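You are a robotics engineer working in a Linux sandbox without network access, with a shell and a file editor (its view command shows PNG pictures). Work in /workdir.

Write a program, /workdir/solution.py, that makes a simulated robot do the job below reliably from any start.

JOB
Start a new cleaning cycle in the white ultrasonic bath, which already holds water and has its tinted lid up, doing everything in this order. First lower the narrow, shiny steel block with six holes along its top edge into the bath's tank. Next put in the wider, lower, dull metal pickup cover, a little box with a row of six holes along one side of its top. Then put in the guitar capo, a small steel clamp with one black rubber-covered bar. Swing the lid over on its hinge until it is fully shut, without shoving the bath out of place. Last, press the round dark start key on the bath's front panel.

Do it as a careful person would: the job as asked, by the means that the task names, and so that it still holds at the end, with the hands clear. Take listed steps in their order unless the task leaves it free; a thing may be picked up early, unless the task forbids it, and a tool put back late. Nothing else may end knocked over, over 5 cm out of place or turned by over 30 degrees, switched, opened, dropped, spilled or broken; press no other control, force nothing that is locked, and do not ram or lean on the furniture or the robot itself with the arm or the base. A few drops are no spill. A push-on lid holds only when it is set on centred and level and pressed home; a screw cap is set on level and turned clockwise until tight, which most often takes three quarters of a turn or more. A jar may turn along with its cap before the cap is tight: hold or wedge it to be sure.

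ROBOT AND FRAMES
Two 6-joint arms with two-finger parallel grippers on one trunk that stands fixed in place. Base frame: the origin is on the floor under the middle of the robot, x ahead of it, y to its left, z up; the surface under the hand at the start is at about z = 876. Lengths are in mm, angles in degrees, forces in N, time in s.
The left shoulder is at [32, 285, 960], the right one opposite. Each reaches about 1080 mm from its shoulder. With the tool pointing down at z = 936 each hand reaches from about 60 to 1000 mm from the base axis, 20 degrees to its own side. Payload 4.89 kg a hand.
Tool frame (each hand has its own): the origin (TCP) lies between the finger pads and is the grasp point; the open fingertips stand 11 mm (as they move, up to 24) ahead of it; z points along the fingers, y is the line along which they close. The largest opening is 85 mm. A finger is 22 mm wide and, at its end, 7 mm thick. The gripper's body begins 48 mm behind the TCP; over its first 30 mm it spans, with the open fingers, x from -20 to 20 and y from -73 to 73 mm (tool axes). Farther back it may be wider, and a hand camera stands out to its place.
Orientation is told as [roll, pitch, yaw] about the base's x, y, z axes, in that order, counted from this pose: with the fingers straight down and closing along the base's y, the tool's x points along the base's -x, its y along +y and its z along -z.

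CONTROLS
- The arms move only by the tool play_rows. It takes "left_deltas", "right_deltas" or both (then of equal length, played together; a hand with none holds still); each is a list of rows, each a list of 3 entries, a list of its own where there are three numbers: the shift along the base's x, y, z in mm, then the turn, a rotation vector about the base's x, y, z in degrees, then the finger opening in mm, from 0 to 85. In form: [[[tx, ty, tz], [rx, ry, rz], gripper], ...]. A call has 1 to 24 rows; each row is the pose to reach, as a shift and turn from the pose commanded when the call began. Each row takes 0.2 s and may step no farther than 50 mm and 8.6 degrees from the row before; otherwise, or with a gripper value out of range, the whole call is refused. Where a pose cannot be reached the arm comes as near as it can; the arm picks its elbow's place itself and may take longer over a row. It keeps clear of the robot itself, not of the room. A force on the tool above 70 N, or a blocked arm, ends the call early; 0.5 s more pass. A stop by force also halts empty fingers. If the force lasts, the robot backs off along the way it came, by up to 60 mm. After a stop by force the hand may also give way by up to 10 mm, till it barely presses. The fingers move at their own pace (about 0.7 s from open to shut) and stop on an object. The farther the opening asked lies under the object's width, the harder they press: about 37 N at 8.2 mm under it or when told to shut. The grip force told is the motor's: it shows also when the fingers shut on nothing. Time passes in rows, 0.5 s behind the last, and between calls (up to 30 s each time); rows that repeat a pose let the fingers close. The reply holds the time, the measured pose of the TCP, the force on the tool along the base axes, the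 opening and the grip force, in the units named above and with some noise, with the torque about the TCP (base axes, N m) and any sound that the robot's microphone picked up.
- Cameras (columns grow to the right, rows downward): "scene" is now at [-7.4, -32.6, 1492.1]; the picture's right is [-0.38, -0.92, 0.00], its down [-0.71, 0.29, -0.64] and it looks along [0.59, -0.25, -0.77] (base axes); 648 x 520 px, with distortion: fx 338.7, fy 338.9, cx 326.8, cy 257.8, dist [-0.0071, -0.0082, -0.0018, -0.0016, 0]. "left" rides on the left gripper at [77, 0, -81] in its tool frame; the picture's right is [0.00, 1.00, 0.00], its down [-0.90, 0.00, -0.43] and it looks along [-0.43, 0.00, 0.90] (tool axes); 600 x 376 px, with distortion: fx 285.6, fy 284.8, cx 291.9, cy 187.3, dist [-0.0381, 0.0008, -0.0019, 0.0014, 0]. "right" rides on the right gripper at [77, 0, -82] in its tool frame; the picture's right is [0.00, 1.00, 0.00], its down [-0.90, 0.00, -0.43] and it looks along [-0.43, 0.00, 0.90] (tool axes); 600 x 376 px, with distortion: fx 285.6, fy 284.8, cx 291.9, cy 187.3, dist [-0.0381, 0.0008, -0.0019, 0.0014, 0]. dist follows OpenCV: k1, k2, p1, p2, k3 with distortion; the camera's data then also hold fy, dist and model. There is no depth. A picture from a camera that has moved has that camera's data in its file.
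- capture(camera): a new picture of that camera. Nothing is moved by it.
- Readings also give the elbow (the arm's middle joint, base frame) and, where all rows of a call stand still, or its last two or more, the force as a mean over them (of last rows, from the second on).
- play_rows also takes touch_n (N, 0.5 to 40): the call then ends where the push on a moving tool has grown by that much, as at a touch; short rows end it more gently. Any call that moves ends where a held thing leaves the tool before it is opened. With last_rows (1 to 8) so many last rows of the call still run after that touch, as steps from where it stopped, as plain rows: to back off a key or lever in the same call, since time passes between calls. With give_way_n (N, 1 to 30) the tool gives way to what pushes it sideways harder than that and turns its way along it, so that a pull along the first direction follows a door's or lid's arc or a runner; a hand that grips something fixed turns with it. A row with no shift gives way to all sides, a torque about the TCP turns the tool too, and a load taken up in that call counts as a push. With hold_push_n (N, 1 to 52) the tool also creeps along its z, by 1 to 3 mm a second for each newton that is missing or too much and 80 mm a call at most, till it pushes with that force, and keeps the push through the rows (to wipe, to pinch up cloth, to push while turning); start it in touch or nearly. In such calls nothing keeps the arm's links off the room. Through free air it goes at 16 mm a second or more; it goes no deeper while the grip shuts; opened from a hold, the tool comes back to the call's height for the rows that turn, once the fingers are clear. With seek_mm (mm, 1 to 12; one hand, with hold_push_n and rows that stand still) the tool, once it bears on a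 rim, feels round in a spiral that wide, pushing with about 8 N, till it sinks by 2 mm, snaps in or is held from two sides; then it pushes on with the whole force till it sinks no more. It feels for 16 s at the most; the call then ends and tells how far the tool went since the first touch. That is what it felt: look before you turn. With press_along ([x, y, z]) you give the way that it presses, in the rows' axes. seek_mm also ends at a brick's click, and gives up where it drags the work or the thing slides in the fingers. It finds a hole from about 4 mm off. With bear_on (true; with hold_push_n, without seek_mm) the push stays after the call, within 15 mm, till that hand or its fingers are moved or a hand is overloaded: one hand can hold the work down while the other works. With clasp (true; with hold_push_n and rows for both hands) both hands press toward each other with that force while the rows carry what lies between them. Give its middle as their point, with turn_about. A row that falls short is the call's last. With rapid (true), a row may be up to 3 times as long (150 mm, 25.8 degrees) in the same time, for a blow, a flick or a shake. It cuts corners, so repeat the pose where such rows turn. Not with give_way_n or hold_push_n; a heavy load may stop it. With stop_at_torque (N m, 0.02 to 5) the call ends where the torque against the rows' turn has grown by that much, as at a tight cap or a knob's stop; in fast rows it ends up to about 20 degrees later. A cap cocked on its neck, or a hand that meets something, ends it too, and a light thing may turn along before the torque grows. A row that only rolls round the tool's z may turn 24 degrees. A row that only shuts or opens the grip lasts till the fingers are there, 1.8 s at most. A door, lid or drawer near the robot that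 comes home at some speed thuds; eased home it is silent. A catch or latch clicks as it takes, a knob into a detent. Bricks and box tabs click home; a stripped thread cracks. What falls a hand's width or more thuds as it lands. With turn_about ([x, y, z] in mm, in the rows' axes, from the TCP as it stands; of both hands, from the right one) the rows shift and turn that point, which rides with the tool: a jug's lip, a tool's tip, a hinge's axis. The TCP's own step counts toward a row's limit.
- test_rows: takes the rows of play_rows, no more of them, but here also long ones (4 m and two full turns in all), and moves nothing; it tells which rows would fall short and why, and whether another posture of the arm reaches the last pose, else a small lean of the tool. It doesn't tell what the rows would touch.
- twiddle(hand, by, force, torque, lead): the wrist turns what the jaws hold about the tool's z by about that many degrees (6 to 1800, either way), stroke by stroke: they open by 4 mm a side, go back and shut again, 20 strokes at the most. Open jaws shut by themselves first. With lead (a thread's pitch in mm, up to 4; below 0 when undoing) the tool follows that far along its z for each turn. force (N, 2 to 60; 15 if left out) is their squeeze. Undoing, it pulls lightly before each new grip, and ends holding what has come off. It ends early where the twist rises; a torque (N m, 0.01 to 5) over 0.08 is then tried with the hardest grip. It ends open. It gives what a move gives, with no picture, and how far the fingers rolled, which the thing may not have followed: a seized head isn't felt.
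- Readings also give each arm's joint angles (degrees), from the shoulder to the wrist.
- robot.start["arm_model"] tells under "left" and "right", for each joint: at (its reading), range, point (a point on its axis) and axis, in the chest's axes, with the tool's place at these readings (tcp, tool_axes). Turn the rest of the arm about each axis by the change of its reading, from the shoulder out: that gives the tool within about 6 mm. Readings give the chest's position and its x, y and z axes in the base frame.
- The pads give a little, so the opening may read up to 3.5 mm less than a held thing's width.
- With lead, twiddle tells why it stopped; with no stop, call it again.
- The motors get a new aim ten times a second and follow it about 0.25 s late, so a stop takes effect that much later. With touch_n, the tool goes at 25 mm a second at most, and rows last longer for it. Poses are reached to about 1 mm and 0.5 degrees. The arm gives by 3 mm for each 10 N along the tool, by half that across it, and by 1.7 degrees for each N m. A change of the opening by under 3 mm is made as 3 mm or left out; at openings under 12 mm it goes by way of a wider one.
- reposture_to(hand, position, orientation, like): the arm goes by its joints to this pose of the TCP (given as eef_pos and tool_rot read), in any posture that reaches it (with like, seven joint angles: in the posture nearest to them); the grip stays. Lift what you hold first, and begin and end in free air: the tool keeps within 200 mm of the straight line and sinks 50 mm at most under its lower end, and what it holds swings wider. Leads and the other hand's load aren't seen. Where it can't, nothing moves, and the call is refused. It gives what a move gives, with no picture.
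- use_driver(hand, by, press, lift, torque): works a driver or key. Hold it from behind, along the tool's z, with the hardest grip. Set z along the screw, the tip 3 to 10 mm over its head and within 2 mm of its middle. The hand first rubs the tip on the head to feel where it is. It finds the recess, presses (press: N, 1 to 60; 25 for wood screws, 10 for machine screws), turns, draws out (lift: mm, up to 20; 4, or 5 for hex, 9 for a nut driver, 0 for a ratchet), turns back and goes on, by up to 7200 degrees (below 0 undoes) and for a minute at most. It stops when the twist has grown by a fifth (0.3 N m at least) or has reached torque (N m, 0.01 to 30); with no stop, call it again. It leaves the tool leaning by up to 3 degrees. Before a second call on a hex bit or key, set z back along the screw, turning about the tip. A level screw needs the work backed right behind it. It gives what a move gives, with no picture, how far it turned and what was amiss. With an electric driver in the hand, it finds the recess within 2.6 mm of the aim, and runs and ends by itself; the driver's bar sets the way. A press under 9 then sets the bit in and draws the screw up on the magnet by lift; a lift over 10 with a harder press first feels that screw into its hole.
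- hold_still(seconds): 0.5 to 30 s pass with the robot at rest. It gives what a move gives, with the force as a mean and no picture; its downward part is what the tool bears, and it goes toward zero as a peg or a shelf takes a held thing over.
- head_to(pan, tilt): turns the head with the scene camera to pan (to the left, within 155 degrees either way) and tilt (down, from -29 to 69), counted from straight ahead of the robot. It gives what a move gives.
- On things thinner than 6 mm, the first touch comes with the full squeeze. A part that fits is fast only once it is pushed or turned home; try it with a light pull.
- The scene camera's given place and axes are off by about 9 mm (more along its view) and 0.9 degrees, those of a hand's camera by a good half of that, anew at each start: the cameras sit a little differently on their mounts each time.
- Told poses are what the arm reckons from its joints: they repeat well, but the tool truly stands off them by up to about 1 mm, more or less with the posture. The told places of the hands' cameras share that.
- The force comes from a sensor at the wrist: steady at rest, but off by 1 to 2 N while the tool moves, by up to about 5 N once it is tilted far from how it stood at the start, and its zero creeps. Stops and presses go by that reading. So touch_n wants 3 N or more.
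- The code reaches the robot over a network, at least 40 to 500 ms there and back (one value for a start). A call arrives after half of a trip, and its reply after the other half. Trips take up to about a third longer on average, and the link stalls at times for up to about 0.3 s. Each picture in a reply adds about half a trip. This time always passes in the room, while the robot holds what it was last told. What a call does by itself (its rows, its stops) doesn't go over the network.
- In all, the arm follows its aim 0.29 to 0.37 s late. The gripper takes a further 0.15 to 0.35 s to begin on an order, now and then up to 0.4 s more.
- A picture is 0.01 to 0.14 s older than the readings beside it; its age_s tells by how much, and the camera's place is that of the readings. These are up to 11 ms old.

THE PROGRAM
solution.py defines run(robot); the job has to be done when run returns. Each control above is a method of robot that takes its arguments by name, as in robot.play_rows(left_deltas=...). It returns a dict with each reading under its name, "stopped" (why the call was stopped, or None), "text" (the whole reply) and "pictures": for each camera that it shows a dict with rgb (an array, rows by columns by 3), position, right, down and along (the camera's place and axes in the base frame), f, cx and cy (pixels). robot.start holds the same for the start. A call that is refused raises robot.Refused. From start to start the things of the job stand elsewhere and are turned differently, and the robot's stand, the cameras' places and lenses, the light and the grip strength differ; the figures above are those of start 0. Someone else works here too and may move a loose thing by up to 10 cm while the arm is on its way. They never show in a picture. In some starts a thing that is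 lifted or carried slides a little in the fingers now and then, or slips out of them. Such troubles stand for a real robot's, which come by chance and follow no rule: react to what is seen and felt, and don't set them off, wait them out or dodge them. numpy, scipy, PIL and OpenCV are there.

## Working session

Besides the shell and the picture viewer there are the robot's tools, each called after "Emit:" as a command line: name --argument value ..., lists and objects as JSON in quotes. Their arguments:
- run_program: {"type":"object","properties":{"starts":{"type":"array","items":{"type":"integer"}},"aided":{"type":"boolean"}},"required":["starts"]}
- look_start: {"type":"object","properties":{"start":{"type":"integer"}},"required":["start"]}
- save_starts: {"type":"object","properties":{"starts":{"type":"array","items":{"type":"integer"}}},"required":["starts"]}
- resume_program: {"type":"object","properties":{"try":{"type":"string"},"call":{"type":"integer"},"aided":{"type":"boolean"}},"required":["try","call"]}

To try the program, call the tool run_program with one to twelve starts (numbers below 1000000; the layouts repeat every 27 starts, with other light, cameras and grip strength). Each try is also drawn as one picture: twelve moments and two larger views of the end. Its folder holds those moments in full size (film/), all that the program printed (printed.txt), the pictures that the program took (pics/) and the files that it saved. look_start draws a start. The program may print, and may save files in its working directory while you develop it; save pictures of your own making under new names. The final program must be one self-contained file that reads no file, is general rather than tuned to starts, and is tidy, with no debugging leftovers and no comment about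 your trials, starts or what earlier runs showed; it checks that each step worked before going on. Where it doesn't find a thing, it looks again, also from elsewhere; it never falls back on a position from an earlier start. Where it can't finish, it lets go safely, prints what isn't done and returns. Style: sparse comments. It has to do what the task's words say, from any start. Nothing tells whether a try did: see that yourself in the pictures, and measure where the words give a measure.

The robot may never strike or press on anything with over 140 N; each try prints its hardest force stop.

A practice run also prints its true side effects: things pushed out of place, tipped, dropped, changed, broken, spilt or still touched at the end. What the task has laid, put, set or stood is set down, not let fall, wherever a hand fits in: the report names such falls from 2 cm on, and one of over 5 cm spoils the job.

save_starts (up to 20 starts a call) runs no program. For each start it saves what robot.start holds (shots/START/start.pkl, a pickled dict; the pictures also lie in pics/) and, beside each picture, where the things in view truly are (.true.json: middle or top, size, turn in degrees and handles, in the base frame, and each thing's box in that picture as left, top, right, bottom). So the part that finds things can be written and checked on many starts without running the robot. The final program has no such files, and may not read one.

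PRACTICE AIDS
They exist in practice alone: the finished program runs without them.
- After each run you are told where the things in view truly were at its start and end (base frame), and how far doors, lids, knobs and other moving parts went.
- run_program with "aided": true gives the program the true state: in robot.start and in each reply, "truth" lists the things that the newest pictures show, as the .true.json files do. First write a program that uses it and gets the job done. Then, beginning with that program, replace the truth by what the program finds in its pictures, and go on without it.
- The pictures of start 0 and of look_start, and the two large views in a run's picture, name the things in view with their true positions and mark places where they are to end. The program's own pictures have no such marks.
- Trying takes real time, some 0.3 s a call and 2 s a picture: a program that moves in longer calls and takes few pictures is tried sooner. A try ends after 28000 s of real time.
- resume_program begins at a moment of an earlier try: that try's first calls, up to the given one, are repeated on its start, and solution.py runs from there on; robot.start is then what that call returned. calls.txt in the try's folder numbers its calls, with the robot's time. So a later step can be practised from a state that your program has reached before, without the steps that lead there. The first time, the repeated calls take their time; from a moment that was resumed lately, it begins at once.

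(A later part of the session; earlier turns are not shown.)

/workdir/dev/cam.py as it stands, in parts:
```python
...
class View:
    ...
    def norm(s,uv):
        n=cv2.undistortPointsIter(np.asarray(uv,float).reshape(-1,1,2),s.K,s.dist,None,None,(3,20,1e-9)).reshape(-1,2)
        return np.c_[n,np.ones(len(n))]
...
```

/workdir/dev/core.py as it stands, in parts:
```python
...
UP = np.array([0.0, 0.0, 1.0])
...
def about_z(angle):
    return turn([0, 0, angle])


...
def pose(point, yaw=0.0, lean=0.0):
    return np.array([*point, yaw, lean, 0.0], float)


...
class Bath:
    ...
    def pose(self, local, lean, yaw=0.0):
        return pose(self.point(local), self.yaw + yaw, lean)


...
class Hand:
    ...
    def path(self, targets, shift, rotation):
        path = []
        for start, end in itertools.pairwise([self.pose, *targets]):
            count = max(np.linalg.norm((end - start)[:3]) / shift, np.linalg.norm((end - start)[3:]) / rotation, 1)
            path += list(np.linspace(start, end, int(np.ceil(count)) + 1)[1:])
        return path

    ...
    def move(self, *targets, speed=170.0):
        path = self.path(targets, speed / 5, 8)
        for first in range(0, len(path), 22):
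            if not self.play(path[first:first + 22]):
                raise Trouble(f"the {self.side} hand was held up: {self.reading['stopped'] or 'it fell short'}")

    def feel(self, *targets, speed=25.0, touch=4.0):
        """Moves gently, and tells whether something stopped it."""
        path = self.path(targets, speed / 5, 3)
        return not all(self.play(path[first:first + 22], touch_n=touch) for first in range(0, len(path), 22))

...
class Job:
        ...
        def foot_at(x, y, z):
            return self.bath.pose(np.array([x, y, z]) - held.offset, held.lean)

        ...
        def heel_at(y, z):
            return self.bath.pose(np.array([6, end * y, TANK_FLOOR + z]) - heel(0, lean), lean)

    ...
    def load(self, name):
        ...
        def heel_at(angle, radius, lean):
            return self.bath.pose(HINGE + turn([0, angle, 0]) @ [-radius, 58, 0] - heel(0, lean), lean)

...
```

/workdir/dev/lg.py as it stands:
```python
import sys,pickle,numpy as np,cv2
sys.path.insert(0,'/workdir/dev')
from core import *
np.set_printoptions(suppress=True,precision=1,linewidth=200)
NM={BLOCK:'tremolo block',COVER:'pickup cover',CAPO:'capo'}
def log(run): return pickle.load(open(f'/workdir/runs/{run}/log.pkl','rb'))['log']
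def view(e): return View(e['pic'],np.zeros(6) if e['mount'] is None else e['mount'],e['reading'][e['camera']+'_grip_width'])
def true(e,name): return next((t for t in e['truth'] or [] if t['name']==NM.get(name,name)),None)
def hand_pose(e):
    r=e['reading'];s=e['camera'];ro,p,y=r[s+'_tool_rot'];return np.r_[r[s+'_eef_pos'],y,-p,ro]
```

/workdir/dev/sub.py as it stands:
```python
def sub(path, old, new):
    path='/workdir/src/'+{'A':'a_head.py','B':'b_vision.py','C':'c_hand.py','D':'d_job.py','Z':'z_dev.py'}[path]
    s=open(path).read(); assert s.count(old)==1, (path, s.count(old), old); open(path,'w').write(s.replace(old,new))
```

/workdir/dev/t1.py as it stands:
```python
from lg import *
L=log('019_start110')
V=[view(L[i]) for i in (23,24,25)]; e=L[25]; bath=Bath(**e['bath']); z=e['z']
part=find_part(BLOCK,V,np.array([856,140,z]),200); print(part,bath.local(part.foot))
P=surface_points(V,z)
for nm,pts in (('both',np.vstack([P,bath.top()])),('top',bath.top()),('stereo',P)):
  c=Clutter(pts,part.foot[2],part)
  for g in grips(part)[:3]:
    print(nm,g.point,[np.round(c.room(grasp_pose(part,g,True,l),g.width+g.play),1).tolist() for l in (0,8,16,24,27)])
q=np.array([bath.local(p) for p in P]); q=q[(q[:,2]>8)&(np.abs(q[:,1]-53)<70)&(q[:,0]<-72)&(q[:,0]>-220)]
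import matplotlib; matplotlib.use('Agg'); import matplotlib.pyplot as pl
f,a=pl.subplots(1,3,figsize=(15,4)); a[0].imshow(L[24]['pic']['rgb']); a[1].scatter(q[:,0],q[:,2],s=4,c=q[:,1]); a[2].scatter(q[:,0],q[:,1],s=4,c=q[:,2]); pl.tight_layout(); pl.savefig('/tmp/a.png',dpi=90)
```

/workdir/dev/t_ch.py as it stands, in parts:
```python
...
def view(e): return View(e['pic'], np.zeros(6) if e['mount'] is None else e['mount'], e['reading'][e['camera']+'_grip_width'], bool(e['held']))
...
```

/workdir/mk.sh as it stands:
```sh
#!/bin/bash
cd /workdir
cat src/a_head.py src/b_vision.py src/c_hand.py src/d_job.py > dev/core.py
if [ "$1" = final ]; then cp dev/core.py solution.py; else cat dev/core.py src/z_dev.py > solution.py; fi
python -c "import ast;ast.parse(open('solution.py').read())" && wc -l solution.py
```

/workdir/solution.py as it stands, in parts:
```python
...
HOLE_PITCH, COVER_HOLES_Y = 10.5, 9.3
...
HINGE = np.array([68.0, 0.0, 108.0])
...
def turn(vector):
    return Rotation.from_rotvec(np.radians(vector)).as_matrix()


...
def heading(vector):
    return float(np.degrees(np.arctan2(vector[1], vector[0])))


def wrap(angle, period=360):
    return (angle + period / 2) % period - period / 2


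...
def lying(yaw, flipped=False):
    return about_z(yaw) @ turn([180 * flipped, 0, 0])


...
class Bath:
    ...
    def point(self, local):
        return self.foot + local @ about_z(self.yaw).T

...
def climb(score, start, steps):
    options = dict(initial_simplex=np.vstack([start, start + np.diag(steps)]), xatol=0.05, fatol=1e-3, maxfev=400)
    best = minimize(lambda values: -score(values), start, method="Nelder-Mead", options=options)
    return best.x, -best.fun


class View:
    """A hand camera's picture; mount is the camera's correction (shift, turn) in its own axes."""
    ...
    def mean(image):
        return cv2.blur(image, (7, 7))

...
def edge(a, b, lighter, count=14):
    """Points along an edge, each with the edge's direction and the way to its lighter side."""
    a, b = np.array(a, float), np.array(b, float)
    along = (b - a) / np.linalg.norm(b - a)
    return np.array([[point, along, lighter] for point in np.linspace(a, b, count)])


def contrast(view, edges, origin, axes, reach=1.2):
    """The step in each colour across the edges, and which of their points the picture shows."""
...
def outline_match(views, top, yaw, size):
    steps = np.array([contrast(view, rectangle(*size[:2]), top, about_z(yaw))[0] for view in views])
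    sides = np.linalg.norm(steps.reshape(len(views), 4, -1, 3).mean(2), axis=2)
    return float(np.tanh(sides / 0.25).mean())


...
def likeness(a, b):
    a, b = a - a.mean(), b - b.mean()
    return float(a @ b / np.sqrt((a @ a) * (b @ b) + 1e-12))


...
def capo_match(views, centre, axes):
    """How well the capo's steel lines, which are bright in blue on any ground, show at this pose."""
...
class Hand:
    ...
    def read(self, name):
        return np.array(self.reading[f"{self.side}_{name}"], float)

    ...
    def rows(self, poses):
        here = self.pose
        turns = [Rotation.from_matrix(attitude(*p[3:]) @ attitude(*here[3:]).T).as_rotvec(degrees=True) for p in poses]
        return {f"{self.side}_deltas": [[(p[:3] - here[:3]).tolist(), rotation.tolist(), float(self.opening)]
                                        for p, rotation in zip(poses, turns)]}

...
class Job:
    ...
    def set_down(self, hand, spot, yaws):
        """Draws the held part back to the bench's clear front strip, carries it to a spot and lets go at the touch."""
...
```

```bash
cd /workdir/dev; sed -i '/^import matplotlib/,$d' t1.py; sed -i '/^for nm,pts/,/print(nm/d' t1.py; cat >> t1.py <<'E'
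im=np.full((376,1000,3),255,np.uint8)
for x,y,z in q:
    cv2.circle(im,(int((x+230)*3),int(370-z*2.5)),1,(0,0,0),-1); cv2.circle(im,(int((x+230)*3)+500,int(188+(y-53)*2.6)),1,(0,0,min(255,int(z*2.5))),-1)
cv2.imwrite('/tmp/a.png',np.hstack([L[24]['pic']['rgb'][...,::-1],im]))
E
python t1.py
```

```text
Part(name='steel block', foot=array([868.2, 141.4, 875.9]), yaw=np.float64(161.72195449616004), size=(70, 14, 36), flipped=False, toppled=False) [-113.6   53.1    0.1]
```

View /tmp/a.png

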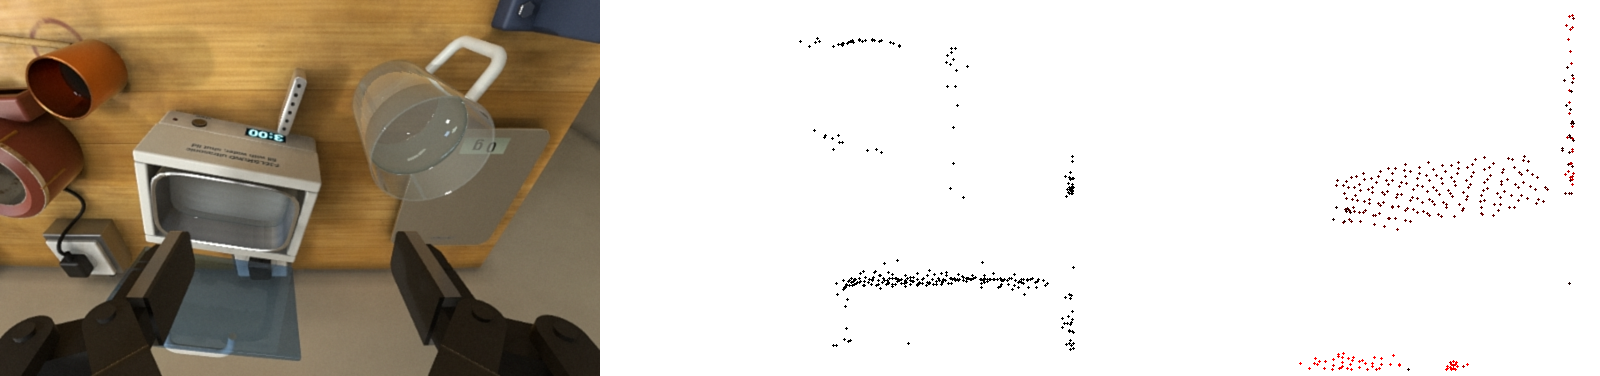

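```bash
cd /workdir/dev; cat > ed.py <<'E'
from sub import sub
sub('D','''*[foot_at(-140, slot, 120)] * 2, speed=200)''','''*[foot_at(-140, 0.3 * slot, 120)] * 2, speed=200)''')
sub('D','''hand.move(foot_at(-110, slot, 118), *[foot_at(4, slot, 116)] * 2''','''hand.move(foot_at(-110, 0.3 * slot, 118), *[foot_at(4, slot, 116)] * 2''')
sub('D','''        if not hand.feel(heel_at(-24.5, 28), heel_at(-24.5, 6)):
            hand.feel(heel_at(19, 6), speed=20, touch=3.5)
''','''        blocked = hand.feel(heel_at(-24.5, 28), heel_at(-24.5, 6))
        height = hand.pose[2] - heel_at(0, 0)[2] + 1 if blocked else 6
        if height < 17:
            hand.move(heel_at(-24.5, height), speed=40)
            hand.feel(heel_at(19, height), speed=20, touch=3.5)
''')
E
python ed.py; cd ..; grep -E "FORCED|toppled \(|TRUE (pick)|TROUBLE|plan|pick<fetch.*stopped" runs/019_start142/trace.txt | cut -c1-135 | sed -n '8,50p'; grep -E "make_room.*stopped" runs/019*/trace.txt | cut -c1-150
```

```text
FORCED DROP steel block 5 [-144.   12.  148.]
!!! TROUBLE the steel block slipped out of the fingers
    plan (((0 0) 0 14 25 18.0 6.0) False 23)
    plan (((0 0) 0 38 7 18.0 6.0) True 23)
      TRUE pickup cover [277.0, 336.0, 945.0] -125.0 0
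FORCED DROP pickup cover 4 [-450.  136.   92.]
      TRUE pickup cover [428.0, 367.0, 885.0] -137.0 0
!!! TROUBLE the pickup cover slipped out of the fingers
    plan (((0 0) 0 38 7 18.0 6.0) True 23)
      TRUE pickup cover [429.0, 366.0, 885.0] -137.0 0
      TRUE pickup cover [428.0, 366.0, 944.0] -137.0 0
FORCED DROP pickup cover 7 [-269.  119.   92.]
      TRUE pickup cover [588.0, 448.0, 885.0] 174.0 0
!!! TROUBLE the pickup cover slipped out of the fingers
    plan (((0 0) 0 38 7 18.0 6.0) True 23)
#165 253.6 pick<fetch l [584.3, 447.2, 915.3] [-0.3, -22.9, -6.1] F [1.1, 0.0, 1.0] w 56.4 0.1 stopped in row 11 (left hand): the force
!!! TROUBLE the fingers met something beside the pickup cover
    plan (((0 0) 0 38 7 18.0 6.0) True 23)
#179 275.2 pick<fetch l [583.9, 447.6, 915.1] [-0.2, -22.7, -6.3] F [-0.3, 0.1, 1.9] w 56.4 0.4 stopped in row 10 (left hand): the forc
!!! TROUBLE the fingers met something beside the pickup cover
    plan None
    plan (((-20 0) 0 38 7 18.0 6.0) True 0)
#200 312.5 pick<fetch l [607.1, 444.6, 912.6] [0.3, 0.1, -6.0] F [0.2, -0.3, 1.5] w 56.4 0.1 stopped in row 11 (left hand): the force o
!!! TROUBLE the fingers met something beside the pickup cover
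    plan None
    plan (((20 0) 0 38 7 18.0 6.0) True 0)
#221 349.1 pick<fetch l [567.7, 449.9, 911.9] [0.0, -0.1, -6.4] F [0.3, -0.7, 0.6] w 56.4 0.1 stopped in row 11 (left hand): the force 
!!! TROUBLE the fingers met something beside the pickup cover
    plan None
    plan (((0 0) 90 70 7 14 6.0) True 16)
      TRUE pickup cover [587.0, 448.0, 885.0] 174.0 0
      TRUE pickup cover [587.0, 448.0, 945.0] 174.0 0
      TRUE pickup cover [391.0, -1.0, 909.0] 45.0 0
      TRUE pickup cover [391.0, -1.0, 893.0] 45.0 0
      TRUE pickup cover [392.0, 0.0, 885.0] 45.0 0
      TRUE pickup cover [392.0, -1.0, 885.0] 45.0 0
    plan (((0 0) 0 38 7 18.0 6.0) False 23)
      TRUE pickup cover [393.0, -2.0, 945.0] 45.0 0
      TRUE pickup cover [797.0, 348.0, 993.0] 6.0 0
      TRUE pickup cover [818.0, 325.0, 1005.0] 6.0 0
      TRUE pickup cover [961.0, 339.0, 979.0] 6.0 0
      TRUE pickup cover [961.0, 340.0, 943.0] 6.0 0
      TRUE pickup cover [961.0, 340.0, 934.0] 6.0 0
runs/019_start134/trace.txt:#106 164.4 make_room<load l [918.7, 124.2, 956.8] [-0.3, -22.9, 0.2] F [-0.2, 1.2, 1.3] w 0.0 27.1 stopped in row 12 (left
runs/019_start138/trace.txt:#138 193.5 make_room<load l [916.8, 92.2, 956.4] [0.0, -23.1, -0.3] F [0.8, 1.4, -0.2] w 0.0 29.8 stopped in row 9 (left h
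runs/019_start138/trace.txt:#167 244.2 make_room<load l [917.8, 112.3, 965.1] [0.4, -23.0, -0.5] F [2.0, 0.3, 0.6] w 0.0 31.0 stopped in row 13 (left 
runs/019_start139/trace.txt:#80 127.8 make_room<load l [916.0, 123.9, 956.3] [-0.3, -23.1, 0.0] F [-0.2, 0.3, 0.8] w 0.0 14.9 stopped in row 11 (left 
runs/019_start140/trace.txt:#126 223.8 make_room<load l [915.9, 102.8, 956.7] [-0.1, -22.9, 0.1] F [-0.5, -1.1, -0.6] w 0.0 31.5 stopped in row 11 (le
runs/019_start140/trace.txt:#191 346.7 make_room<load l [916.3, 114.1, 965.7] [-0.1, -23.0, -0.1] F [-0.1, -0.7, 1.6] w 0.0 32.7 stopped in row 13 (le
runs/019_start141/trace.txt:#111 157.9 make_room<load l [965.2, 102.3, 955.9] [0.2, -25.1, -0.5] F [0.7, -1.5, -2.2] w 0.0 20.9 stopped in row 11 (lef
runs/019_start141/trace.txt:#188 262.7 make_room<load l [964.4, 114.7, 965.3] [-0.3, -25.1, -0.1] F [1.2, -1.6, -1.2] w 0.0 32.9 stopped in row 13 (le
runs/019_start142/trace.txt:#275 450.4 make_room<load l [962.6, 338.5, 956.1] [0.0, -23.0, 5.8] F [-0.1, -0.1, 0.8] w 0.0 26.5 stopped in row 11 (left
runs/019_start143/trace.txt:#122 174.4 make_room<load l [976.0, 356.0, 955.9] [0.1, -22.8, 4.0] F [0.3, 1.4, -0.4] w 0.0 34.0 stopped in row 11 (left 
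```

```bash
cd /workdir; ./mk.sh final; awk 'length>120{print FILENAME":"FNR": "length}' src/[a-d]*.py | wc -l; awk 'length>120{print FILENAME":"FNR": "$0}' src/[a-d]*.py; python -m pyflakes solution.py 2>&1 | head
```

```text
1135 solution.py
15
src/a_head.py:21: CAPO_STEEL = [([(-35, -17.5), (9.5, -18.4)], 2.8), ([(-22, -14), (-22.5, -25)], 3.2), ([(-24.5, -27.7), (-21, -27.7)], 6),
src/b_vision.py:238:             rows.append((view.position + (holes.mean(0) - view.position) * HOLE_PITCH / np.linalg.norm(pitch), heading(pitch)))
src/b_vision.py:249:             options.append((outline_match(views, top, facing, part.size) - min(0.2, abs(part.foot[2] - near[2]) / 60), part))
src/b_vision.py:311:         values, match = climb(lambda v: capo_match(views, v[:3], lying(v[3], flipped)), np.r_[centre, yaw], [1.5, 1.5, 3, 3])
src/b_vision.py:348:             zones = [zone for s in (1, -1) for zone in ((np.abs(s * u - x - 6) < 4) & across, (np.abs(s * v - y - 6) < 4) & along)]
src/b_vision.py:364:              edge((-67.5, 55.2, 18), (-67.5, 55.2, 32), (0, 1, 0), 6), edge((-67.5, 4.7, 18), (-67.5, 4.7, 32), (0, -1, 0), 6)]
src/b_vision.py:370:         edges += [edge((-54.5, -70, 102), (-54.5, 70, 102), (-1, 0, 0)), edge((52.3, -70, 102), (52.3, 70, 102), (1, 0, 0))]
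src/b_vision.py:417:     return max(likeness(np.roll(now, shift, (0, 1))[used], then[used]) for shift in itertools.product((-2, 0, 2), repeat=2))
src/b_vision.py:434:     scores = [np.tanh(contrast(view, rim, bath.point(HINGE), about_z(bath.yaw) @ turn([0, angle, 0]), 1.5)[0][:, 0] / 0.2).mean()
src/c_hand.py:136:         return View(picture, np.zeros(6) if self.mount is None else self.mount, self.read("grip_width"), bool(self.held))
src/d_job.py:87:         hand.move(*([self.bath.pose([-80, 0, 190], hand.pose[4])] if hand.pose[2] < self.bench + 190 else []), stop, stop)
src/d_job.py:101:         lanes = [self.bath.foot + [[x, y, 0] for x in range(-460, -230, 10)] for y in sorted(range(-80, 140, 5), key=abs)]
src/d_job.py:170:                 cost = 5 * rank + 15 * failures + 0.03 * abs(target[3]) + 0.1 * lean - min(room, 12) - 0.6 * min(headroom, 20)
src/d_job.py:262:                 self.set_down(hand, spot, sorted(wrap(np.array([0, 180, 45, -45, 135, -135]) - hand.held.turn), key=abs))
src/d_job.py:339:             hand.move(heel_at(angle - 10, 165, lean), heel_at(angle + 14, 152, lean), heel_at(angle + 16, 120, lean), speed=100)
python3.13: No module named pyflakes
```

```bash
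cd /workdir/dev; cat > t_sl.py <<'E'
from lg import *
import glob,os
for run in sorted(glob.glob('../runs/01[2-9]*')):
    try: L=pickle.load(open(run+'/log.pkl','rb'))['log']
    except Exception: continue
    o=[]
    for e in L:
        if e['tag'].startswith('lower') and e.get('held') and isinstance(e['held'],dict) and 'offset' in e['held']:
            h=e['held']; p=h['part']; t=true(e,p['name'])
            if not t or p.get('toppled'): continue
            hp=hand_pose(e); exp=hp[:3]+about_z(hp[3])@h['offset']+UP*p['size'][2]/2
            d=(np.array(t['centre'])-exp)@about_z(hp[3])
            if abs(d[0])>4 or abs(d[2])>2.5 or min(t['tilt'],180-t['tilt'])>2: o.append(f"{p['name'][:5]} {d.round(0)} t{t['tilt']}")
    if o: print(os.path.basename(run),o)
E
python t_sl.py
```

```text
015_start119 ['picku [-0. -0. -7.] t1']
015_start121 ['picku [ 0. -0. -4.] t1', 'capo [-0.  4. -3.] t6']
016_start124 ['steel [ 1. -1. -3.] t2', 'picku [-0. -2. -2.] t4', 'capo [-1.  2. -2.] t3']
016_start127 ['picku [ 1. -0.  3.] t0', 'capo [-1.  4. -1.] t4']
016_start128 ['picku [-1.  0. -2.] t3']
016_start132 ['steel [-1. -0.  3.] t1']
017_start132 ['picku [-1.  0.  3.] t0']
017_start133 ['capo [-4. -3. -3.] t177']
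019_start143 ['picku [2. 2. 0.] t3']
```

```bash
cd /workdir/dev; cat > ed.py <<'E'
from sub import sub
sub('A','''CAPO_STEEL = [([(-35, -17.5), (9.5, -18.4)], 2.8), ([(-22, -14), (-22.5, -25)], 3.2), ([(-24.5, -27.7), (-21, -27.7)], 6),
              ([(-31, -17), (-30.3, -8), (-28.5, 0), (-25.5, 7), (-21.5, 12.5), (-16, 16), (-11, 17), (-9, 16.7)], 2.8),
              ([(-29, 9.5), (-25.5, 7), (-18, 0.3), (-10, -4.5), (0, -8), (8, -9), (14, -8.8)], 2.8)]
''','''# The capo from above, as strokes: a line and its width.
CAPO_STEEL = [
    ([(-35, -17.5), (9.5, -18.4)], 2.8),
    ([(-22, -14), (-22.5, -25)], 3.2),
    ([(-24.5, -27.7), (-21, -27.7)], 6),
    ([(-31, -17), (-30.3, -8), (-28.5, 0), (-25.5, 7), (-21.5, 12.5), (-16, 16), (-11, 17), (-9, 16.7)], 2.8),
    ([(-29, 9.5), (-25.5, 7), (-18, 0.3), (-10, -4.5), (0, -8), (8, -9), (14, -8.8)], 2.8)]
''')
sub('B','''            rows.append((view.position + (holes.mean(0) - view.position) * HOLE_PITCH / np.linalg.norm(pitch), heading(pitch)))
''','''            middle = view.position + (holes.mean(0) - view.position) * HOLE_PITCH / np.linalg.norm(pitch)
            rows.append((middle, heading(pitch)))
''')
sub('B','''            options.append((outline_match(views, top, facing, part.size) - min(0.2, abs(part.foot[2] - near[2]) / 60), part))
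''','''            off_ground = min(0.2, abs(part.foot[2] - near[2]) / 60)
            options.append((outline_match(views, top, facing, part.size) - off_ground, part))
''')
sub('B','''        values, match = climb(lambda v: capo_match(views, v[:3], lying(v[3], flipped)), np.r_[centre, yaw], [1.5, 1.5, 3, 3])
''','''        values, match = climb(lambda v: capo_match(views, v[:3], lying(v[3], flipped)),
                              np.r_[centre, yaw], [1.5, 1.5, 3, 3])
''')
sub('B','''            zones = [zone for s in (1, -1) for zone in ((np.abs(s * u - x - 6) < 4) & across, (np.abs(s * v - y - 6) < 4) & along)]
''','''            zones = [(np.abs(s * u - x - 6) < 4) & across for s in (1, -1)]
            zones += [(np.abs(s * v - y - 6) < 4) & along for s in (1, -1)]
''')
sub('B','''             edge((-67.5, 55.2, 18), (-67.5, 55.2, 32), (0, 1, 0), 6), edge((-67.5, 4.7, 18), (-67.5, 4.7, 32), (0, -1, 0), 6)]
''','''             edge((-67.5, 55.2, 18), (-67.5, 55.2, 32), (0, 1, 0), 6),
             edge((-67.5, 4.7, 18), (-67.5, 4.7, 32), (0, -1, 0), 6)]
''')
sub('B','''        edges += [edge((-54.5, -70, 102), (-54.5, 70, 102), (-1, 0, 0)), edge((52.3, -70, 102), (52.3, 70, 102), (1, 0, 0))]
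''','''        edges += [edge((x, -70, 102), (x, 70, 102), (np.sign(x), 0, 0)) for x in (-54.5, 52.3)]
''')
sub('B','''    return max(likeness(np.roll(now, shift, (0, 1))[used], then[used]) for shift in itertools.product((-2, 0, 2), repeat=2))
''','''    shifts = itertools.product((-2, 0, 2), repeat=2)
    return max(likeness(np.roll(now, shift, (0, 1))[used], then[used]) for shift in shifts)
''')
sub('B','''    scores = [np.tanh(contrast(view, rim, bath.point(HINGE), about_z(bath.yaw) @ turn([0, angle, 0]), 1.5)[0][:, 0] / 0.2).mean()
              for angle in angles]
''','''    scores = []
    for angle in angles:
        steps, _ = contrast(view, rim, bath.point(HINGE), about_z(bath.yaw) @ turn([0, angle, 0]), 1.5)
        scores.append(np.tanh(steps[:, 0] / 0.2).mean())
''')
sub('C','''        return View(picture, np.zeros(6) if self.mount is None else self.mount, self.read("grip_width"), bool(self.held))
''','''        mount = np.zeros(6) if self.mount is None else self.mount
        return View(picture, mount, self.read("grip_width"), bool(self.held))
''')
sub('D','''        hand.move(*([self.bath.pose([-80, 0, 190], hand.pose[4])] if hand.pose[2] < self.bench + 190 else []), stop, stop)
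''','''        way = [self.bath.pose([-80, 0, 190], hand.pose[4])] if hand.pose[2] < self.bench + 190 else []
        hand.move(*way, stop, stop)
''')
sub('D','''        lanes = [self.bath.foot + [[x, y, 0] for x in range(-460, -230, 10)] for y in sorted(range(-80, 140, 5), key=abs)]
''','''        lanes = [self.bath.foot + [[x, y, 0] for x in range(-460, -230, 10)]
                 for y in sorted(range(-80, 140, 5), key=abs)]
''')
sub('D','''                cost = 5 * rank + 15 * failures + 0.03 * abs(target[3]) + 0.1 * lean - min(room, 12) - 0.6 * min(headroom, 20)
                options.append((cost, target, (grip, reverse, lean)))
''','''                cost = 5 * rank + 15 * failures + 0.03 * abs(target[3]) + 0.1 * lean
                options.append((cost - min(room, 12) - 0.6 * min(headroom, 20), target, (grip, reverse, lean)))
''')
sub('D','''                self.set_down(hand, spot, sorted(wrap(np.array([0, 180, 45, -45, 135, -135]) - hand.held.turn), key=abs))
''','''                yaws = wrap(np.array([0, 180, 45, -45, 135, -135]) - hand.held.turn)
                self.set_down(hand, spot, sorted(yaws, key=abs))
''')
sub('D','''            hand.move(heel_at(angle - 10, 165, lean), heel_at(angle + 14, 152, lean), heel_at(angle + 16, 120, lean), speed=100)
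''','''            hand.move(heel_at(angle - 10, 165, lean), heel_at(angle + 14, 152, lean), heel_at(angle + 16, 120, lean),
                      speed=100)
''')
E
python ed.py; cd ..; ./mk.sh final; awk 'length>120' solution.py | wc -l
python - <<'E'
import ast,re
s=open('/workdir/solution.py').read(); t=ast.parse(s)
names=set()
for n in ast.walk(t):
    if isinstance(n,(ast.FunctionDef,ast.ClassDef)): names.add(n.name)
for n in t.body:
    if isinstance(n,ast.Assign):
        for x in ast.walk(n.targets[0]):
            if isinstance(x,ast.Name): names.add(x.id)
    if isinstance(n,(ast.Import,ast.ImportFrom)): names|={a.asname or a.name for a in n.names}
print([n for n in names if len(re.findall(r'\b'+n+r'\b',s))<2])
E
```

```text
1152 solution.py
0
['run']
```

Emit:
run_program --starts '[200,201,202,203,204,205,206,207,208,209]'

```text
start 200: the program ran to its end; ended at 395 s after 230 calls; force stops 0; side effects: none; picture: runs/020_start200/film.png
truly, at the start (base frame, mm): tremolo block middle [427.0, -255.0, 894.0], turned -78.0 degrees; ultrasonic bath middle [960.0, 40.0, 929.0], turned -90.0 degrees; pickup cover middle [345.0, 144.0, 885.0], turned -6.0 degrees; capo middle [517.0, -772.0, 885.0], turned 103.0 degrees; bath lid middle [1012.0, 40.0, 1052.0], turned to 75.0 degrees (shut 0.0, open 100.0); start key middle [892.0, -10.0, 902.0], slid to -0.0 (shut 0.0, open 2.0)
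truly, at the end (base frame, mm): tremolo block middle [965.0, 91.0, 943.0], turned 0.0 degrees; ultrasonic bath middle [961.0, 40.0, 929.0], turned -90.0 degrees; bath lid middle [959.0, 40.0, 986.0], turned to -0.0 degrees (shut 0.0, open 100.0); start key middle [893.0, -10.0, 902.0], slid to -0.0 (shut 0.0, open 2.0); felt rubbing block middle [570.0, -660.0, 891.0], turned -10.0 degrees
truly, parts that move: bath lid turns from 0 (shut) to 100 (open) degrees: 75 at the start, -0 to 75 on the way, -0 at the end; start key slides from 0 (shut) to 2 (open) mm: -0 at the start, -0 to 1.5 on the way, -0 at the end; fourth tuning key turns from 0 (shut) to 360 (open) degrees: -0 at the start, -0 to -0 on the way, -0 at the end; fifth tuning key turns from 0 (shut) to 360 (open) degrees: -0 at the start, -0 to -0 on the way, -0 at the end; sixth tuning key turns from 0 (shut) to 360 (open) degrees: -0 at the start, -0 to -0 on the way, -0 at the end; third tuning key turns from 0 (shut) to 360 (open) degrees: 0 at the start, 0 to 0 on the way, 0 at the end; second tuning key turns from 0 (shut) to 360 (open) degrees: 0 at the start, 0 to 0 on the way, 0 at the end; first tuning key turns from 0 (shut) to 360 (open) degrees: 0 at the start, 0 to 0 on the way, 0 at the end
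Trouble: the left hand was held up: it fell short.
The capo lies in the tank.
Done.

start 201: the program ran to its end; ended at 368 s after 202 calls; force stops 0; side effects: none; picture: runs/020_start201/film.png
truly, at the start (base frame, mm): tremolo block middle [287.0, -61.0, 894.0], turned -102.0 degrees; ultrasonic bath middle [960.0, 140.0, 929.0], turned -90.0 degrees; pickup cover middle [375.0, 272.0, 885.0], turned -37.0 degrees; capo middle [672.0, -677.0, 885.0], turned 91.0 degrees; bath lid middle [1012.0, 140.0, 1052.0], turned to 75.0 degrees (shut 0.0, open 100.0); start key middle [892.0, 90.0, 902.0], slid to -0.0 (shut 0.0, open 2.0); guitar neck middle [630.0, -157.0, 891.0], turned 90.0 degrees; sixth tuning key middle [577.0, 48.0, 886.0], turned to -0.0 degrees (shut 0.0, open 360.0); fifth tuning key middle [577.0, 84.0, 886.0], turned to -0.0 degrees (shut 0.0, open 360.0); jack soldering jig middle [750.0, -120.0, 891.0], turned -80.0 degrees
truly, at the end (base frame, mm): tremolo block middle [966.0, 190.0, 943.0], turned -180.0 degrees; ultrasonic bath middle [961.0, 140.0, 929.0], turned -90.0 degrees; bath lid middle [959.0, 140.0, 986.0], turned to -0.0 degrees (shut 0.0, open 100.0); start key middle [893.0, 90.0, 902.0], slid to -0.0 (shut 0.0, open 2.0); felt rubbing block middle [570.0, -560.0, 891.0], turned -10.0 degrees; press ram middle [720.0, 450.0, 1012.0], slid to 0.0 (shut 0.0, open 24.0)
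truly, parts that move: bath lid turns from 0 (shut) to 100 (open) degrees: 75 at the start, -0 to 75 on the way, -0 at the end; start key slides from 0 (shut) to 2 (open) mm: -0 at the start, -0 to 1.5 on the way, -0 at the end; sixth tuning key turns from 0 (shut) to 360 (open) degrees: -0 at the start, -0 to -0 on the way, -0 at the end; fifth tuning key turns from 0 (shut) to 360 (open) degrees: -0 at the start, -0 to -0 on the way, -0 at the end; fourth tuning key turns from 0 (shut) to 360 (open) degrees: -0 at the start, -0 to -0 on the way, -0 at the end; second tuning key turns from 0 (shut) to 360 (open) degrees: 0 at the start, 0 to 0 on the way, 0 at the end; third tuning key turns from 0 (shut) to 360 (open) degrees: 0 at the start, 0 to 0 on the way, 0 at the end; first tuning key turns from 0 (shut) to 360 (open) degrees: 0 at the start, 0 to 0 on the way, 0 at the end
Done.

start 202: the program ran to its end; ended at 385 s after 255 calls; force stops 0; side effects: none; picture: runs/020_start202/film.png
truly, at the start (base frame, mm): tremolo block middle [430.0, -119.0, 894.0], turned -147.0 degrees; ultrasonic bath middle [960.0, 40.0, 929.0], turned -90.0 degrees; pickup cover middle [486.0, 34.0, 885.0], turned 86.0 degrees; capo middle [497.0, -809.0, 885.0], turned -169.0 degrees; bath lid middle [1012.0, 40.0, 1052.0], turned to 75.0 degrees (shut 0.0, open 100.0); start key middle [892.0, -10.0, 902.0], slid to -0.0 (shut 0.0, open 2.0)
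truly, at the end (base frame, mm): ultrasonic bath middle [960.0, 40.0, 929.0], turned -90.0 degrees; bath lid middle [958.0, 40.0, 986.0], turned to -0.0 degrees (shut 0.0, open 100.0); start key middle [892.0, -10.0, 902.0], slid to -0.0 (shut 0.0, open 2.0); felt rubbing block middle [570.0, -660.0, 891.0], turned -10.0 degrees
truly, parts that move: bath lid turns from 0 (shut) to 100 (open) degrees: 75 at the start, -0 to 75 on the way, -0 at the end; start key slides from 0 (shut) to 2 (open) mm: -0 at the start, -0 to 1.5 on the way, -0 at the end; fourth tuning key turns from 0 (shut) to 360 (open) degrees: -0 at the start, -0 to -0 on the way, -0 at the end; fifth tuning key turns from 0 (shut) to 360 (open) degrees: -0 at the start, -0 to -0 on the way, -0 at the end; sixth tuning key turns from 0 (shut) to 360 (open) degrees: -0 at the start, -0 to -0 on the way, -0 at the end; third tuning key turns from 0 (shut) to 360 (open) degrees: 0 at the start, 0 to 0 on the way, 0 at the end; second tuning key turns from 0 (shut) to 360 (open) degrees: 0 at the start, 0 to 0 on the way, 0 at the end; first tuning key turns from 0 (shut) to 360 (open) degrees: 0 at the start, 0 to 0 on the way, 0 at the end
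Trouble: the steel block slipped out of the fingers.
Done.

start 203: the program ran to its end; ended at 337 s after 201 calls; force stops 0; side effects: none; picture: runs/020_start203/film.png
truly, at the start (base frame, mm): tremolo block middle [336.0, -79.0, 894.0], turned 162.0 degrees; ultrasonic bath middle [910.0, 90.0, 929.0], turned -90.0 degrees; pickup cover middle [264.0, 278.0, 885.0], turned -114.0 degrees; capo middle [624.0, -843.0, 885.0], turned -90.0 degrees; bath lid middle [962.0, 90.0, 1052.0], turned to 75.0 degrees (shut 0.0, open 100.0); start key middle [842.0, 40.0, 902.0], slid to -0.0 (shut 0.0, open 2.0)
truly, at the end (base frame, mm): tremolo block middle [915.0, 141.0, 943.0], turned -180.0 degrees; ultrasonic bath middle [911.0, 90.0, 929.0], turned -90.0 degrees; bath lid middle [909.0, 90.0, 986.0], turned to -0.0 degrees (shut 0.0, open 100.0); start key middle [843.0, 40.0, 902.0], slid to -0.0 (shut 0.0, open 2.0); felt rubbing block middle [520.0, -610.0, 891.0], turned -10.0 degrees; press ram middle [670.0, 400.0, 1012.0], slid to 0.0 (shut 0.0, open 24.0); press lever middle [734.0, 368.0, 1142.0], turned to -0.0 degrees (shut 0.0, open 110.0)
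truly, parts that move: bath lid turns from 0 (shut) to 100 (open) degrees: 75 at the start, -0 to 75 on the way, -0 at the end; start key slides from 0 (shut) to 2 (open) mm: -0 at the start, -0 to 1.5 on the way, -0 at the end; fourth tuning key turns from 0 (shut) to 360 (open) degrees: -0 at the start, -0 to -0 on the way, -0 at the end; fifth tuning key turns from 0 (shut) to 360 (open) degrees: -0 at the start, -0 to -0 on the way, -0 at the end; sixth tuning key turns from 0 (shut) to 360 (open) degrees: -0 at the start, -0 to -0 on the way, -0 at the end; third tuning key turns from 0 (shut) to 360 (open) degrees: 0 at the start, 0 to 0 on the way, 0 at the end; second tuning key turns from 0 (shut) to 360 (open) degrees: 0 at the start, 0 to 0 on the way, 0 at the end; first tuning key turns from 0 (shut) to 360 (open) degrees: 0 at the start, 0 to 0 on the way, 0 at the end
Done.

start 204: the program ran to its end; ended at 334 s after 201 calls; force stops 0; side effects: none; picture: runs/020_start204/film.png
truly, at the start (base frame, mm): tremolo block middle [301.0, -56.0, 894.0], turned 104.0 degrees; ultrasonic bath middle [947.0, 78.0, 929.0], turned -92.0 degrees; pickup cover middle [410.0, 332.0, 885.0], turned -43.0 degrees; capo middle [534.0, -720.0, 885.0], turned 172.0 degrees; bath lid middle [999.0, 76.0, 1052.0], turned to 74.8 degrees (shut 0.0, open 100.0); start key middle [877.0, 30.0, 902.0], slid to -0.0 (shut 0.0, open 2.0); fourth tuning key middle [577.0, 70.0, 886.0], turned to -0.0 degrees (shut 0.0, open 360.0); oiling tin middle [590.0, 200.0, 882.0], turned -90.0 degrees; fifth tuning key middle [577.0, 34.0, 886.0], turned to -0.0 degrees (shut 0.0, open 360.0); sixth tuning key middle [577.0, -2.0, 886.0], turned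 to -0.0 degrees (shut 0.0, open 360.0); press lever middle [784.0, 368.0, 1142.0], turned to -0.0 degrees (shut 0.0, open 110.0); third tuning key middle [683.0, 70.0, 886.0], turned to 0.0 degrees (shut 0.0, open 360.0); press ram middle [720.0, 400.0, 1012.0], slid to 0.0 (shut 0.0, open 24.0); second tuning key middle [683.0, 34.0, 886.0], turned to 0.0 degrees (shut 0.0, open 360.0); first tuning key middle [683.0, -2.0, 886.0], turned to 0.0 degrees (shut 0.0, open 360.0); fret middle [730.0, 250.0, 900.0], slid to 0.0 (shut 0.0, open 2.0)
truly, at the end (base frame, mm): tremolo block middle [954.0, 129.0, 943.0], turned 178.0 degrees; ultrasonic bath middle [948.0, 78.0, 929.0], turned -92.0 degrees; bath lid middle [946.0, 78.0, 986.0], turned to -0.0 degrees (shut 0.0, open 100.0); start key middle [878.0, 30.0, 902.0], slid to -0.0 (shut 0.0, open 2.0); felt rubbing block middle [570.0, -610.0, 891.0], turned -10.0 degrees
truly, parts that move: bath lid turns from 0 (shut) to 100 (open) degrees: 74.8 at the start, -0 to 74.8 on the way, -0 at the end; start key slides from 0 (shut) to 2 (open) mm: -0 at the start, -0 to 1.5 on the way, -0 at the end; fourth tuning key turns from 0 (shut) to 360 (open) degrees: -0 at the start, -0 to -0 on the way, -0 at the end; fifth tuning key turns from 0 (shut) to 360 (open) degrees: -0 at the start, -0 to -0 on the way, -0 at the end; sixth tuning key turns from 0 (shut) to 360 (open) degrees: -0 at the start, -0 to -0 on the way, -0 at the end; press lever turns from 0 (shut) to 110 (open) degrees: -0 at the start, -0 to -0 on the way, -0 at the end; third tuning key turns from 0 (shut) to 360 (open) degrees: 0 at the start, 0 to 0 on the way, 0 at the end; press ram slides from 0 (shut) to 24 (open) mm: 0 at the start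, 0 to 0 on the way, 0 at the end
Done.

start 205: the program ran to its end; ended at 344 s after 216 calls; force stops 0; side effects: none; picture: runs/020_start205/film.png
truly, at the start (base frame, mm): tremolo block middle [400.0, 134.0, 894.0], turned 140.0 degrees; ultrasonic bath middle [910.0, 140.0, 929.0], turned -90.0 degrees; pickup cover middle [317.0, -30.0, 885.0], turned 81.0 degrees; capo middle [555.0, -653.0, 885.0], turned -175.0 degrees; bath lid middle [962.0, 140.0, 1052.0], turned to 75.0 degrees (shut 0.0, open 100.0); start key middle [842.0, 90.0, 902.0], slid to -0.0 (shut 0.0, open 2.0); sixth tuning key middle [527.0, 48.0, 886.0], turned to -0.0 degrees (shut 0.0, open 360.0); guitar neck middle [580.0, -157.0, 891.0], turned 90.0 degrees; fourth tuning key middle [527.0, 120.0, 886.0], turned to -0.0 degrees (shut 0.0, open 360.0); fifth tuning key middle [527.0, 84.0, 886.0], turned to -0.0 degrees (shut 0.0, open 360.0)
truly, at the end (base frame, mm): tremolo block middle [915.0, 189.0, 943.0], turned -180.0 degrees; ultrasonic bath middle [911.0, 140.0, 929.0], turned -90.0 degrees; bath lid middle [909.0, 140.0, 986.0], turned to -0.0 degrees (shut 0.0, open 100.0); start key middle [843.0, 90.0, 902.0], slid to -0.0 (shut 0.0, open 2.0); felt rubbing block middle [520.0, -560.0, 891.0], turned -10.0 degrees; press ram middle [670.0, 450.0, 1012.0], slid to 0.0 (shut 0.0, open 24.0); press lever middle [734.0, 418.0, 1142.0], turned to -0.0 degrees (shut 0.0, open 110.0)
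truly, parts that move: bath lid turns from 0 (shut) to 100 (open) degrees: 75 at the start, -0 to 75 on the way, -0 at the end; start key slides from 0 (shut) to 2 (open) mm: -0 at the start, -0 to 1.5 on the way, -0 at the end; sixth tuning key turns from 0 (shut) to 360 (open) degrees: -0 at the start, -0 to -0 on the way, -0 at the end; fourth tuning key turns from 0 (shut) to 360 (open) degrees: -0 at the start, -0 to -0 on the way, -0 at the end; fifth tuning key turns from 0 (shut) to 360 (open) degrees: -0 at the start, -0 to -0 on the way, -0 at the end; capo jaw turns from 10 (shut) to -8 (open) degrees: -0 at the start, -0 to -0 on the way, 0 at the end; second tuning key turns from 0 (shut) to 360 (open) degrees: 0 at the start, 0 to 0 on the way, 0 at the end; third tuning key turns from 0 (shut) to 360 (open) degrees: 0 at the start, 0 to 0 on the way, 0 at the end
Trouble: the pickup cover is not where it was.
Done.

start 206: the program ran to its end; ended at 358 s after 222 calls; force stops 0; side effects: none; picture: runs/020_start206/film.png
truly, at the start (base frame, mm): tremolo block middle [281.0, -77.0, 894.0], turned 138.0 degrees; ultrasonic bath middle [910.0, 40.0, 929.0], turned -90.0 degrees; pickup cover middle [371.0, 139.0, 885.0], turned 70.0 degrees; capo middle [507.0, -749.0, 885.0], turned 170.0 degrees; bath lid middle [962.0, 40.0, 1052.0], turned to 75.0 degrees (shut 0.0, open 100.0); start key middle [842.0, -10.0, 902.0], slid to -0.0 (shut 0.0, open 2.0); guitar neck middle [580.0, -257.0, 891.0], turned 90.0 degrees; sixth tuning key middle [527.0, -52.0, 886.0], turned to -0.0 degrees (shut 0.0, open 360.0); press lever middle [734.0, 318.0, 1142.0], turned to -0.0 degrees (shut 0.0, open 110.0); fourth tuning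 key middle [527.0, 20.0, 886.0], turned to -0.0 degrees (shut 0.0, open 360.0); oiling tin middle [540.0, 150.0, 882.0], turned -90.0 degrees; fifth tuning key middle [527.0, -16.0, 886.0], turned to -0.0 degrees (shut 0.0, open 360.0)
truly, at the end (base frame, mm): tremolo block middle [915.0, 90.0, 943.0], turned 180.0 degrees; ultrasonic bath middle [911.0, 40.0, 929.0], turned -90.0 degrees; bath lid middle [909.0, 40.0, 986.0], turned to -0.0 degrees (shut 0.0, open 100.0); start key middle [843.0, -10.0, 902.0], slid to -0.0 (shut 0.0, open 2.0); felt rubbing block middle [520.0, -660.0, 891.0], turned -10.0 degrees; press ram middle [670.0, 350.0, 1012.0], slid to 0.0 (shut 0.0, open 24.0)
truly, parts that move: bath lid turns from 0 (shut) to 100 (open) degrees: 75 at the start, -0 to 75 on the way, -0 at the end; start key slides from 0 (shut) to 2 (open) mm: -0 at the start, -0 to 1.5 on the way, -0 at the end; sixth tuning key turns from 0 (shut) to 360 (open) degrees: -0 at the start, -0 to -0 on the way, -0 at the end; press lever turns from 0 (shut) to 110 (open) degrees: -0 at the start, -0 to -0 on the way, -0 at the end; fourth tuning key turns from 0 (shut) to 360 (open) degrees: -0 at the start, -0 to -0 on the way, -0 at the end; fifth tuning key turns from 0 (shut) to 360 (open) degrees: -0 at the start, -0 to -0 on the way, -0 at the end; capo jaw turns from 10 (shut) to -8 (open) degrees: -0 at the start, -0 to -0 on the way, -0 at the end; third tuning key turns from 0 (shut) to 360 (open) degrees: 0 at the start, 0 to 0 on the way, 0 at the end
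Trouble: the grip on the pickup cover missed.
Done.

start 207: the program ran to its end; ended at 371 s after 201 calls; force stops 0; side effects: none; picture: runs/020_start207/film.png
truly, at the start (base frame, mm): tremolo block middle [278.0, 31.0, 894.0], turned 121.0 degrees; ultrasonic bath middle [910.0, 40.0, 929.0], turned -90.0 degrees; pickup cover middle [365.0, -196.0, 885.0], turned 50.0 degrees; capo middle [496.0, -747.0, 885.0], turned -160.0 degrees; bath lid middle [962.0, 40.0, 1052.0], turned to 75.0 degrees (shut 0.0, open 100.0); start key middle [842.0, -10.0, 902.0], slid to -0.0 (shut 0.0, open 2.0); oiling tin middle [540.0, 150.0, 882.0], turned -90.0 degrees; fourth tuning key middle [527.0, 20.0, 886.0], turned to -0.0 degrees (shut 0.0, open 360.0); press lever middle [734.0, 318.0, 1142.0], turned to -0.0 degrees (shut 0.0, open 110.0); fifth tuning key middle [527.0, -16.0, 886.0], turned to -0.0 degrees (shut 0.0, open 360.0); sixth tuning key middle [527.0, -52.0, 886.0], turned to -0.0 degrees (shut 0.0, open 360.0); press ram middle [670.0, 350.0, 1012.0], slid to 0.0 (shut 0.0, open 24.0); third tuning key middle [633.0, 20.0, 886.0], turned to 0.0 degrees (shut 0.0, open 360.0); second tuning key middle [633.0, -16.0, 886.0], turned to 0.0 degrees (shut 0.0, open 360.0); fret middle [680.0, 200.0, 900.0], slid to 0.0 (shut 0.0, open 2.0); first tuning key middle [633.0, -52.0, 886.0], turned to 0.0 degrees (shut 0.0, open 360.0)
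truly, at the end (base frame, mm): tremolo block middle [915.0, 92.0, 943.0], turned -179.0 degrees; ultrasonic bath middle [910.0, 40.0, 929.0], turned -90.0 degrees; bath lid middle [908.0, 40.0, 986.0], turned to -0.0 degrees (shut 0.0, open 100.0); start key middle [842.0, -10.0, 902.0], slid to -0.0 (shut 0.0, open 2.0); felt rubbing block middle [520.0, -660.0, 891.0], turned -10.0 degrees; press ram middle [670.0, 350.0, 1012.0], slid to 0.0 (shut 0.0, open 24.0)
truly, parts that move: bath lid turns from 0 (shut) to 100 (open) degrees: 75 at the start, -0 to 75 on the way, -0 at the end; start key slides from 0 (shut) to 2 (open) mm: -0 at the start, -0 to 1.5 on the way, -0 at the end; fourth tuning key turns from 0 (shut) to 360 (open) degrees: -0 at the start, -0 to -0 on the way, -0 at the end; press lever turns from 0 (shut) to 110 (open) degrees: -0 at the start, -0 to -0 on the way, -0 at the end; fifth tuning key turns from 0 (shut) to 360 (open) degrees: -0 at the start, -0 to -0 on the way, -0 at the end; sixth tuning key turns from 0 (shut) to 360 (open) degrees: -0 at the start, -0 to -0 on the way, -0 at the end; press ram slides from 0 (shut) to 24 (open) mm: 0 at the start, 0 to 0 on the way, 0 at the end; third tuning key turns from 0 (shut) to 360 (open) degrees: 0 at the start, 0 to 0 on the way, 0 at the end
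Done.

start 208: the program ran to its end; ended at 393 s after 202 calls; force stops 0; side effects: none; picture: runs/020_start208/film.png
truly, at the start (base frame, mm): tremolo block middle [335.0, 20.0, 894.0], turned 82.0 degrees; ultrasonic bath middle [910.0, -10.0, 929.0], turned -90.0 degrees; pickup cover middle [338.0, -111.0, 885.0], turned 168.0 degrees; capo middle [624.0, -943.0, 885.0], turned -90.0 degrees; bath lid middle [962.0, -10.0, 1052.0], turned to 75.0 degrees (shut 0.0, open 100.0); start key middle [842.0, -60.0, 902.0], slid to -0.0 (shut 0.0, open 2.0); press lever middle [734.0, 268.0, 1142.0], turned to -0.0 degrees (shut 0.0, open 110.0); fourth tuning key middle [527.0, -30.0, 886.0], turned to -0.0 degrees (shut 0.0, open 360.0); oiling tin middle [540.0, 100.0, 882.0], turned -90.0 degrees; fifth tuning key middle [527.0, -66.0, 886.0], turned to -0.0 degrees (shut 0.0, open 360.0)
truly, at the end (base frame, mm): tremolo block middle [914.0, 39.0, 943.0], turned 0.0 degrees; ultrasonic bath middle [910.0, -10.0, 929.0], turned -90.0 degrees; bath lid middle [908.0, -10.0, 986.0], turned to -0.0 degrees (shut 0.0, open 100.0); start key middle [842.0, -60.0, 902.0], slid to -0.0 (shut 0.0, open 2.0); felt rubbing block middle [520.0, -710.0, 891.0], turned -10.0 degrees
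truly, parts that move: bath lid turns from 0 (shut) to 100 (open) degrees: 75 at the start, -0 to 75 on the way, -0 at the end; start key slides from 0 (shut) to 2 (open) mm: -0 at the start, -0 to 1.5 on the way, -0 at the end; press lever turns from 0 (shut) to 110 (open) degrees: -0 at the start, -0 to -0 on the way, -0 at the end; fourth tuning key turns from 0 (shut) to 360 (open) degrees: -0 at the start, -0 to -0 on the way, -0 at the end; fifth tuning key turns from 0 (shut) to 360 (open) degrees: -0 at the start, -0 to -0 on the way, -0 at the end; press ram slides from 0 (shut) to 24 (open) mm: 0 at the start, 0 to 0 on the way, 0 at the end; sixth tuning key turns from 0 (shut) to 360 (open) degrees: -0 at the start, -0 to -0 on the way, -0 at the end; third tuning key turns from 0 (shut) to 360 (open) degrees: 0 at the start, 0 to 0 on the way, 0 at the end
Done.

start 209: the program ran to its end; ended at 553 s after 296 calls; force stops 0; side effects: none; picture: runs/020_start209/film.png
truly, at the start (base frame, mm): tremolo block middle [330.0, 133.0, 894.0], turned -97.0 degrees; ultrasonic bath middle [910.0, 140.0, 929.0], turned -90.0 degrees; pickup cover middle [439.0, -62.0, 885.0], turned 70.0 degrees; capo middle [624.0, -793.0, 885.0], turned -90.0 degrees; bath lid middle [962.0, 140.0, 1052.0], turned to 75.0 degrees (shut 0.0, open 100.0); start key middle [842.0, 90.0, 902.0], slid to -0.0 (shut 0.0, open 2.0); press lever middle [734.0, 418.0, 1142.0], turned to -0.0 degrees (shut 0.0, open 110.0); fourth tuning key middle [527.0, 120.0, 886.0], turned to -0.0 degrees (shut 0.0, open 360.0); oiling tin middle [540.0, 250.0, 882.0], turned -90.0 degrees; fifth tuning key middle [527.0, 84.0, 886.0], turned to -0.0 degrees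 (shut 0.0, open 360.0); sixth tuning key middle [527.0, 48.0, 886.0], turned to -0.0 degrees (shut 0.0, open 360.0); press ram middle [670.0, 450.0, 1012.0], slid to 0.0 (shut 0.0, open 24.0); third tuning key middle [633.0, 120.0, 886.0], turned to 0.0 degrees (shut 0.0, open 360.0); second tuning key middle [633.0, 84.0, 886.0], turned to 0.0 degrees (shut 0.0, open 360.0)
truly, at the end (base frame, mm): ultrasonic bath middle [911.0, 140.0, 929.0], turned -90.0 degrees; bath lid middle [909.0, 140.0, 986.0], turned to -0.0 degrees (shut 0.0, open 100.0); start key middle [843.0, 89.0, 902.0], slid to -0.0 (shut 0.0, open 2.0); felt rubbing block middle [520.0, -560.0, 891.0], turned -10.0 degrees; press ram middle [670.0, 450.0, 1012.0], slid to 0.0 (shut 0.0, open 24.0); press lever middle [734.0, 418.0, 1142.0], turned to -0.0 degrees (shut 0.0, open 110.0)
truly, parts that move: bath lid turns from 0 (shut) to 100 (open) degrees: 75 at the start, -0 to 75 on the way, -0 at the end; start key slides from 0 (shut) to 2 (open) mm: -0 at the start, -0 to 1.5 on the way, -0 at the end; press lever turns from 0 (shut) to 110 (open) degrees: -0 at the start, -0 to -0 on the way, -0 at the end; fourth tuning key turns from 0 (shut) to 360 (open) degrees: -0 at the start, -0 to -0 on the way, -0 at the end; fifth tuning key turns from 0 (shut) to 360 (open) degrees: -0 at the start, -0 to -0 on the way, -0 at the end; sixth tuning key turns from 0 (shut) to 360 (open) degrees: -0 at the start, -0 to -0 on the way, -0 at the end; press ram slides from 0 (shut) to 24 (open) mm: 0 at the start, 0 to 0 on the way, 0 at the end; third tuning key turns from 0 (shut) to 360 (open) degrees: 0 at the start, 0 to 0 on the way, 0 at the end
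Trouble: the steel block slipped out of the fingers.
Trouble: the steel block slipped out of the fingers.
Trouble: the steel block slipped out of the fingers.
Trouble: the pickup cover slipped out of the fingers.
Done.
```

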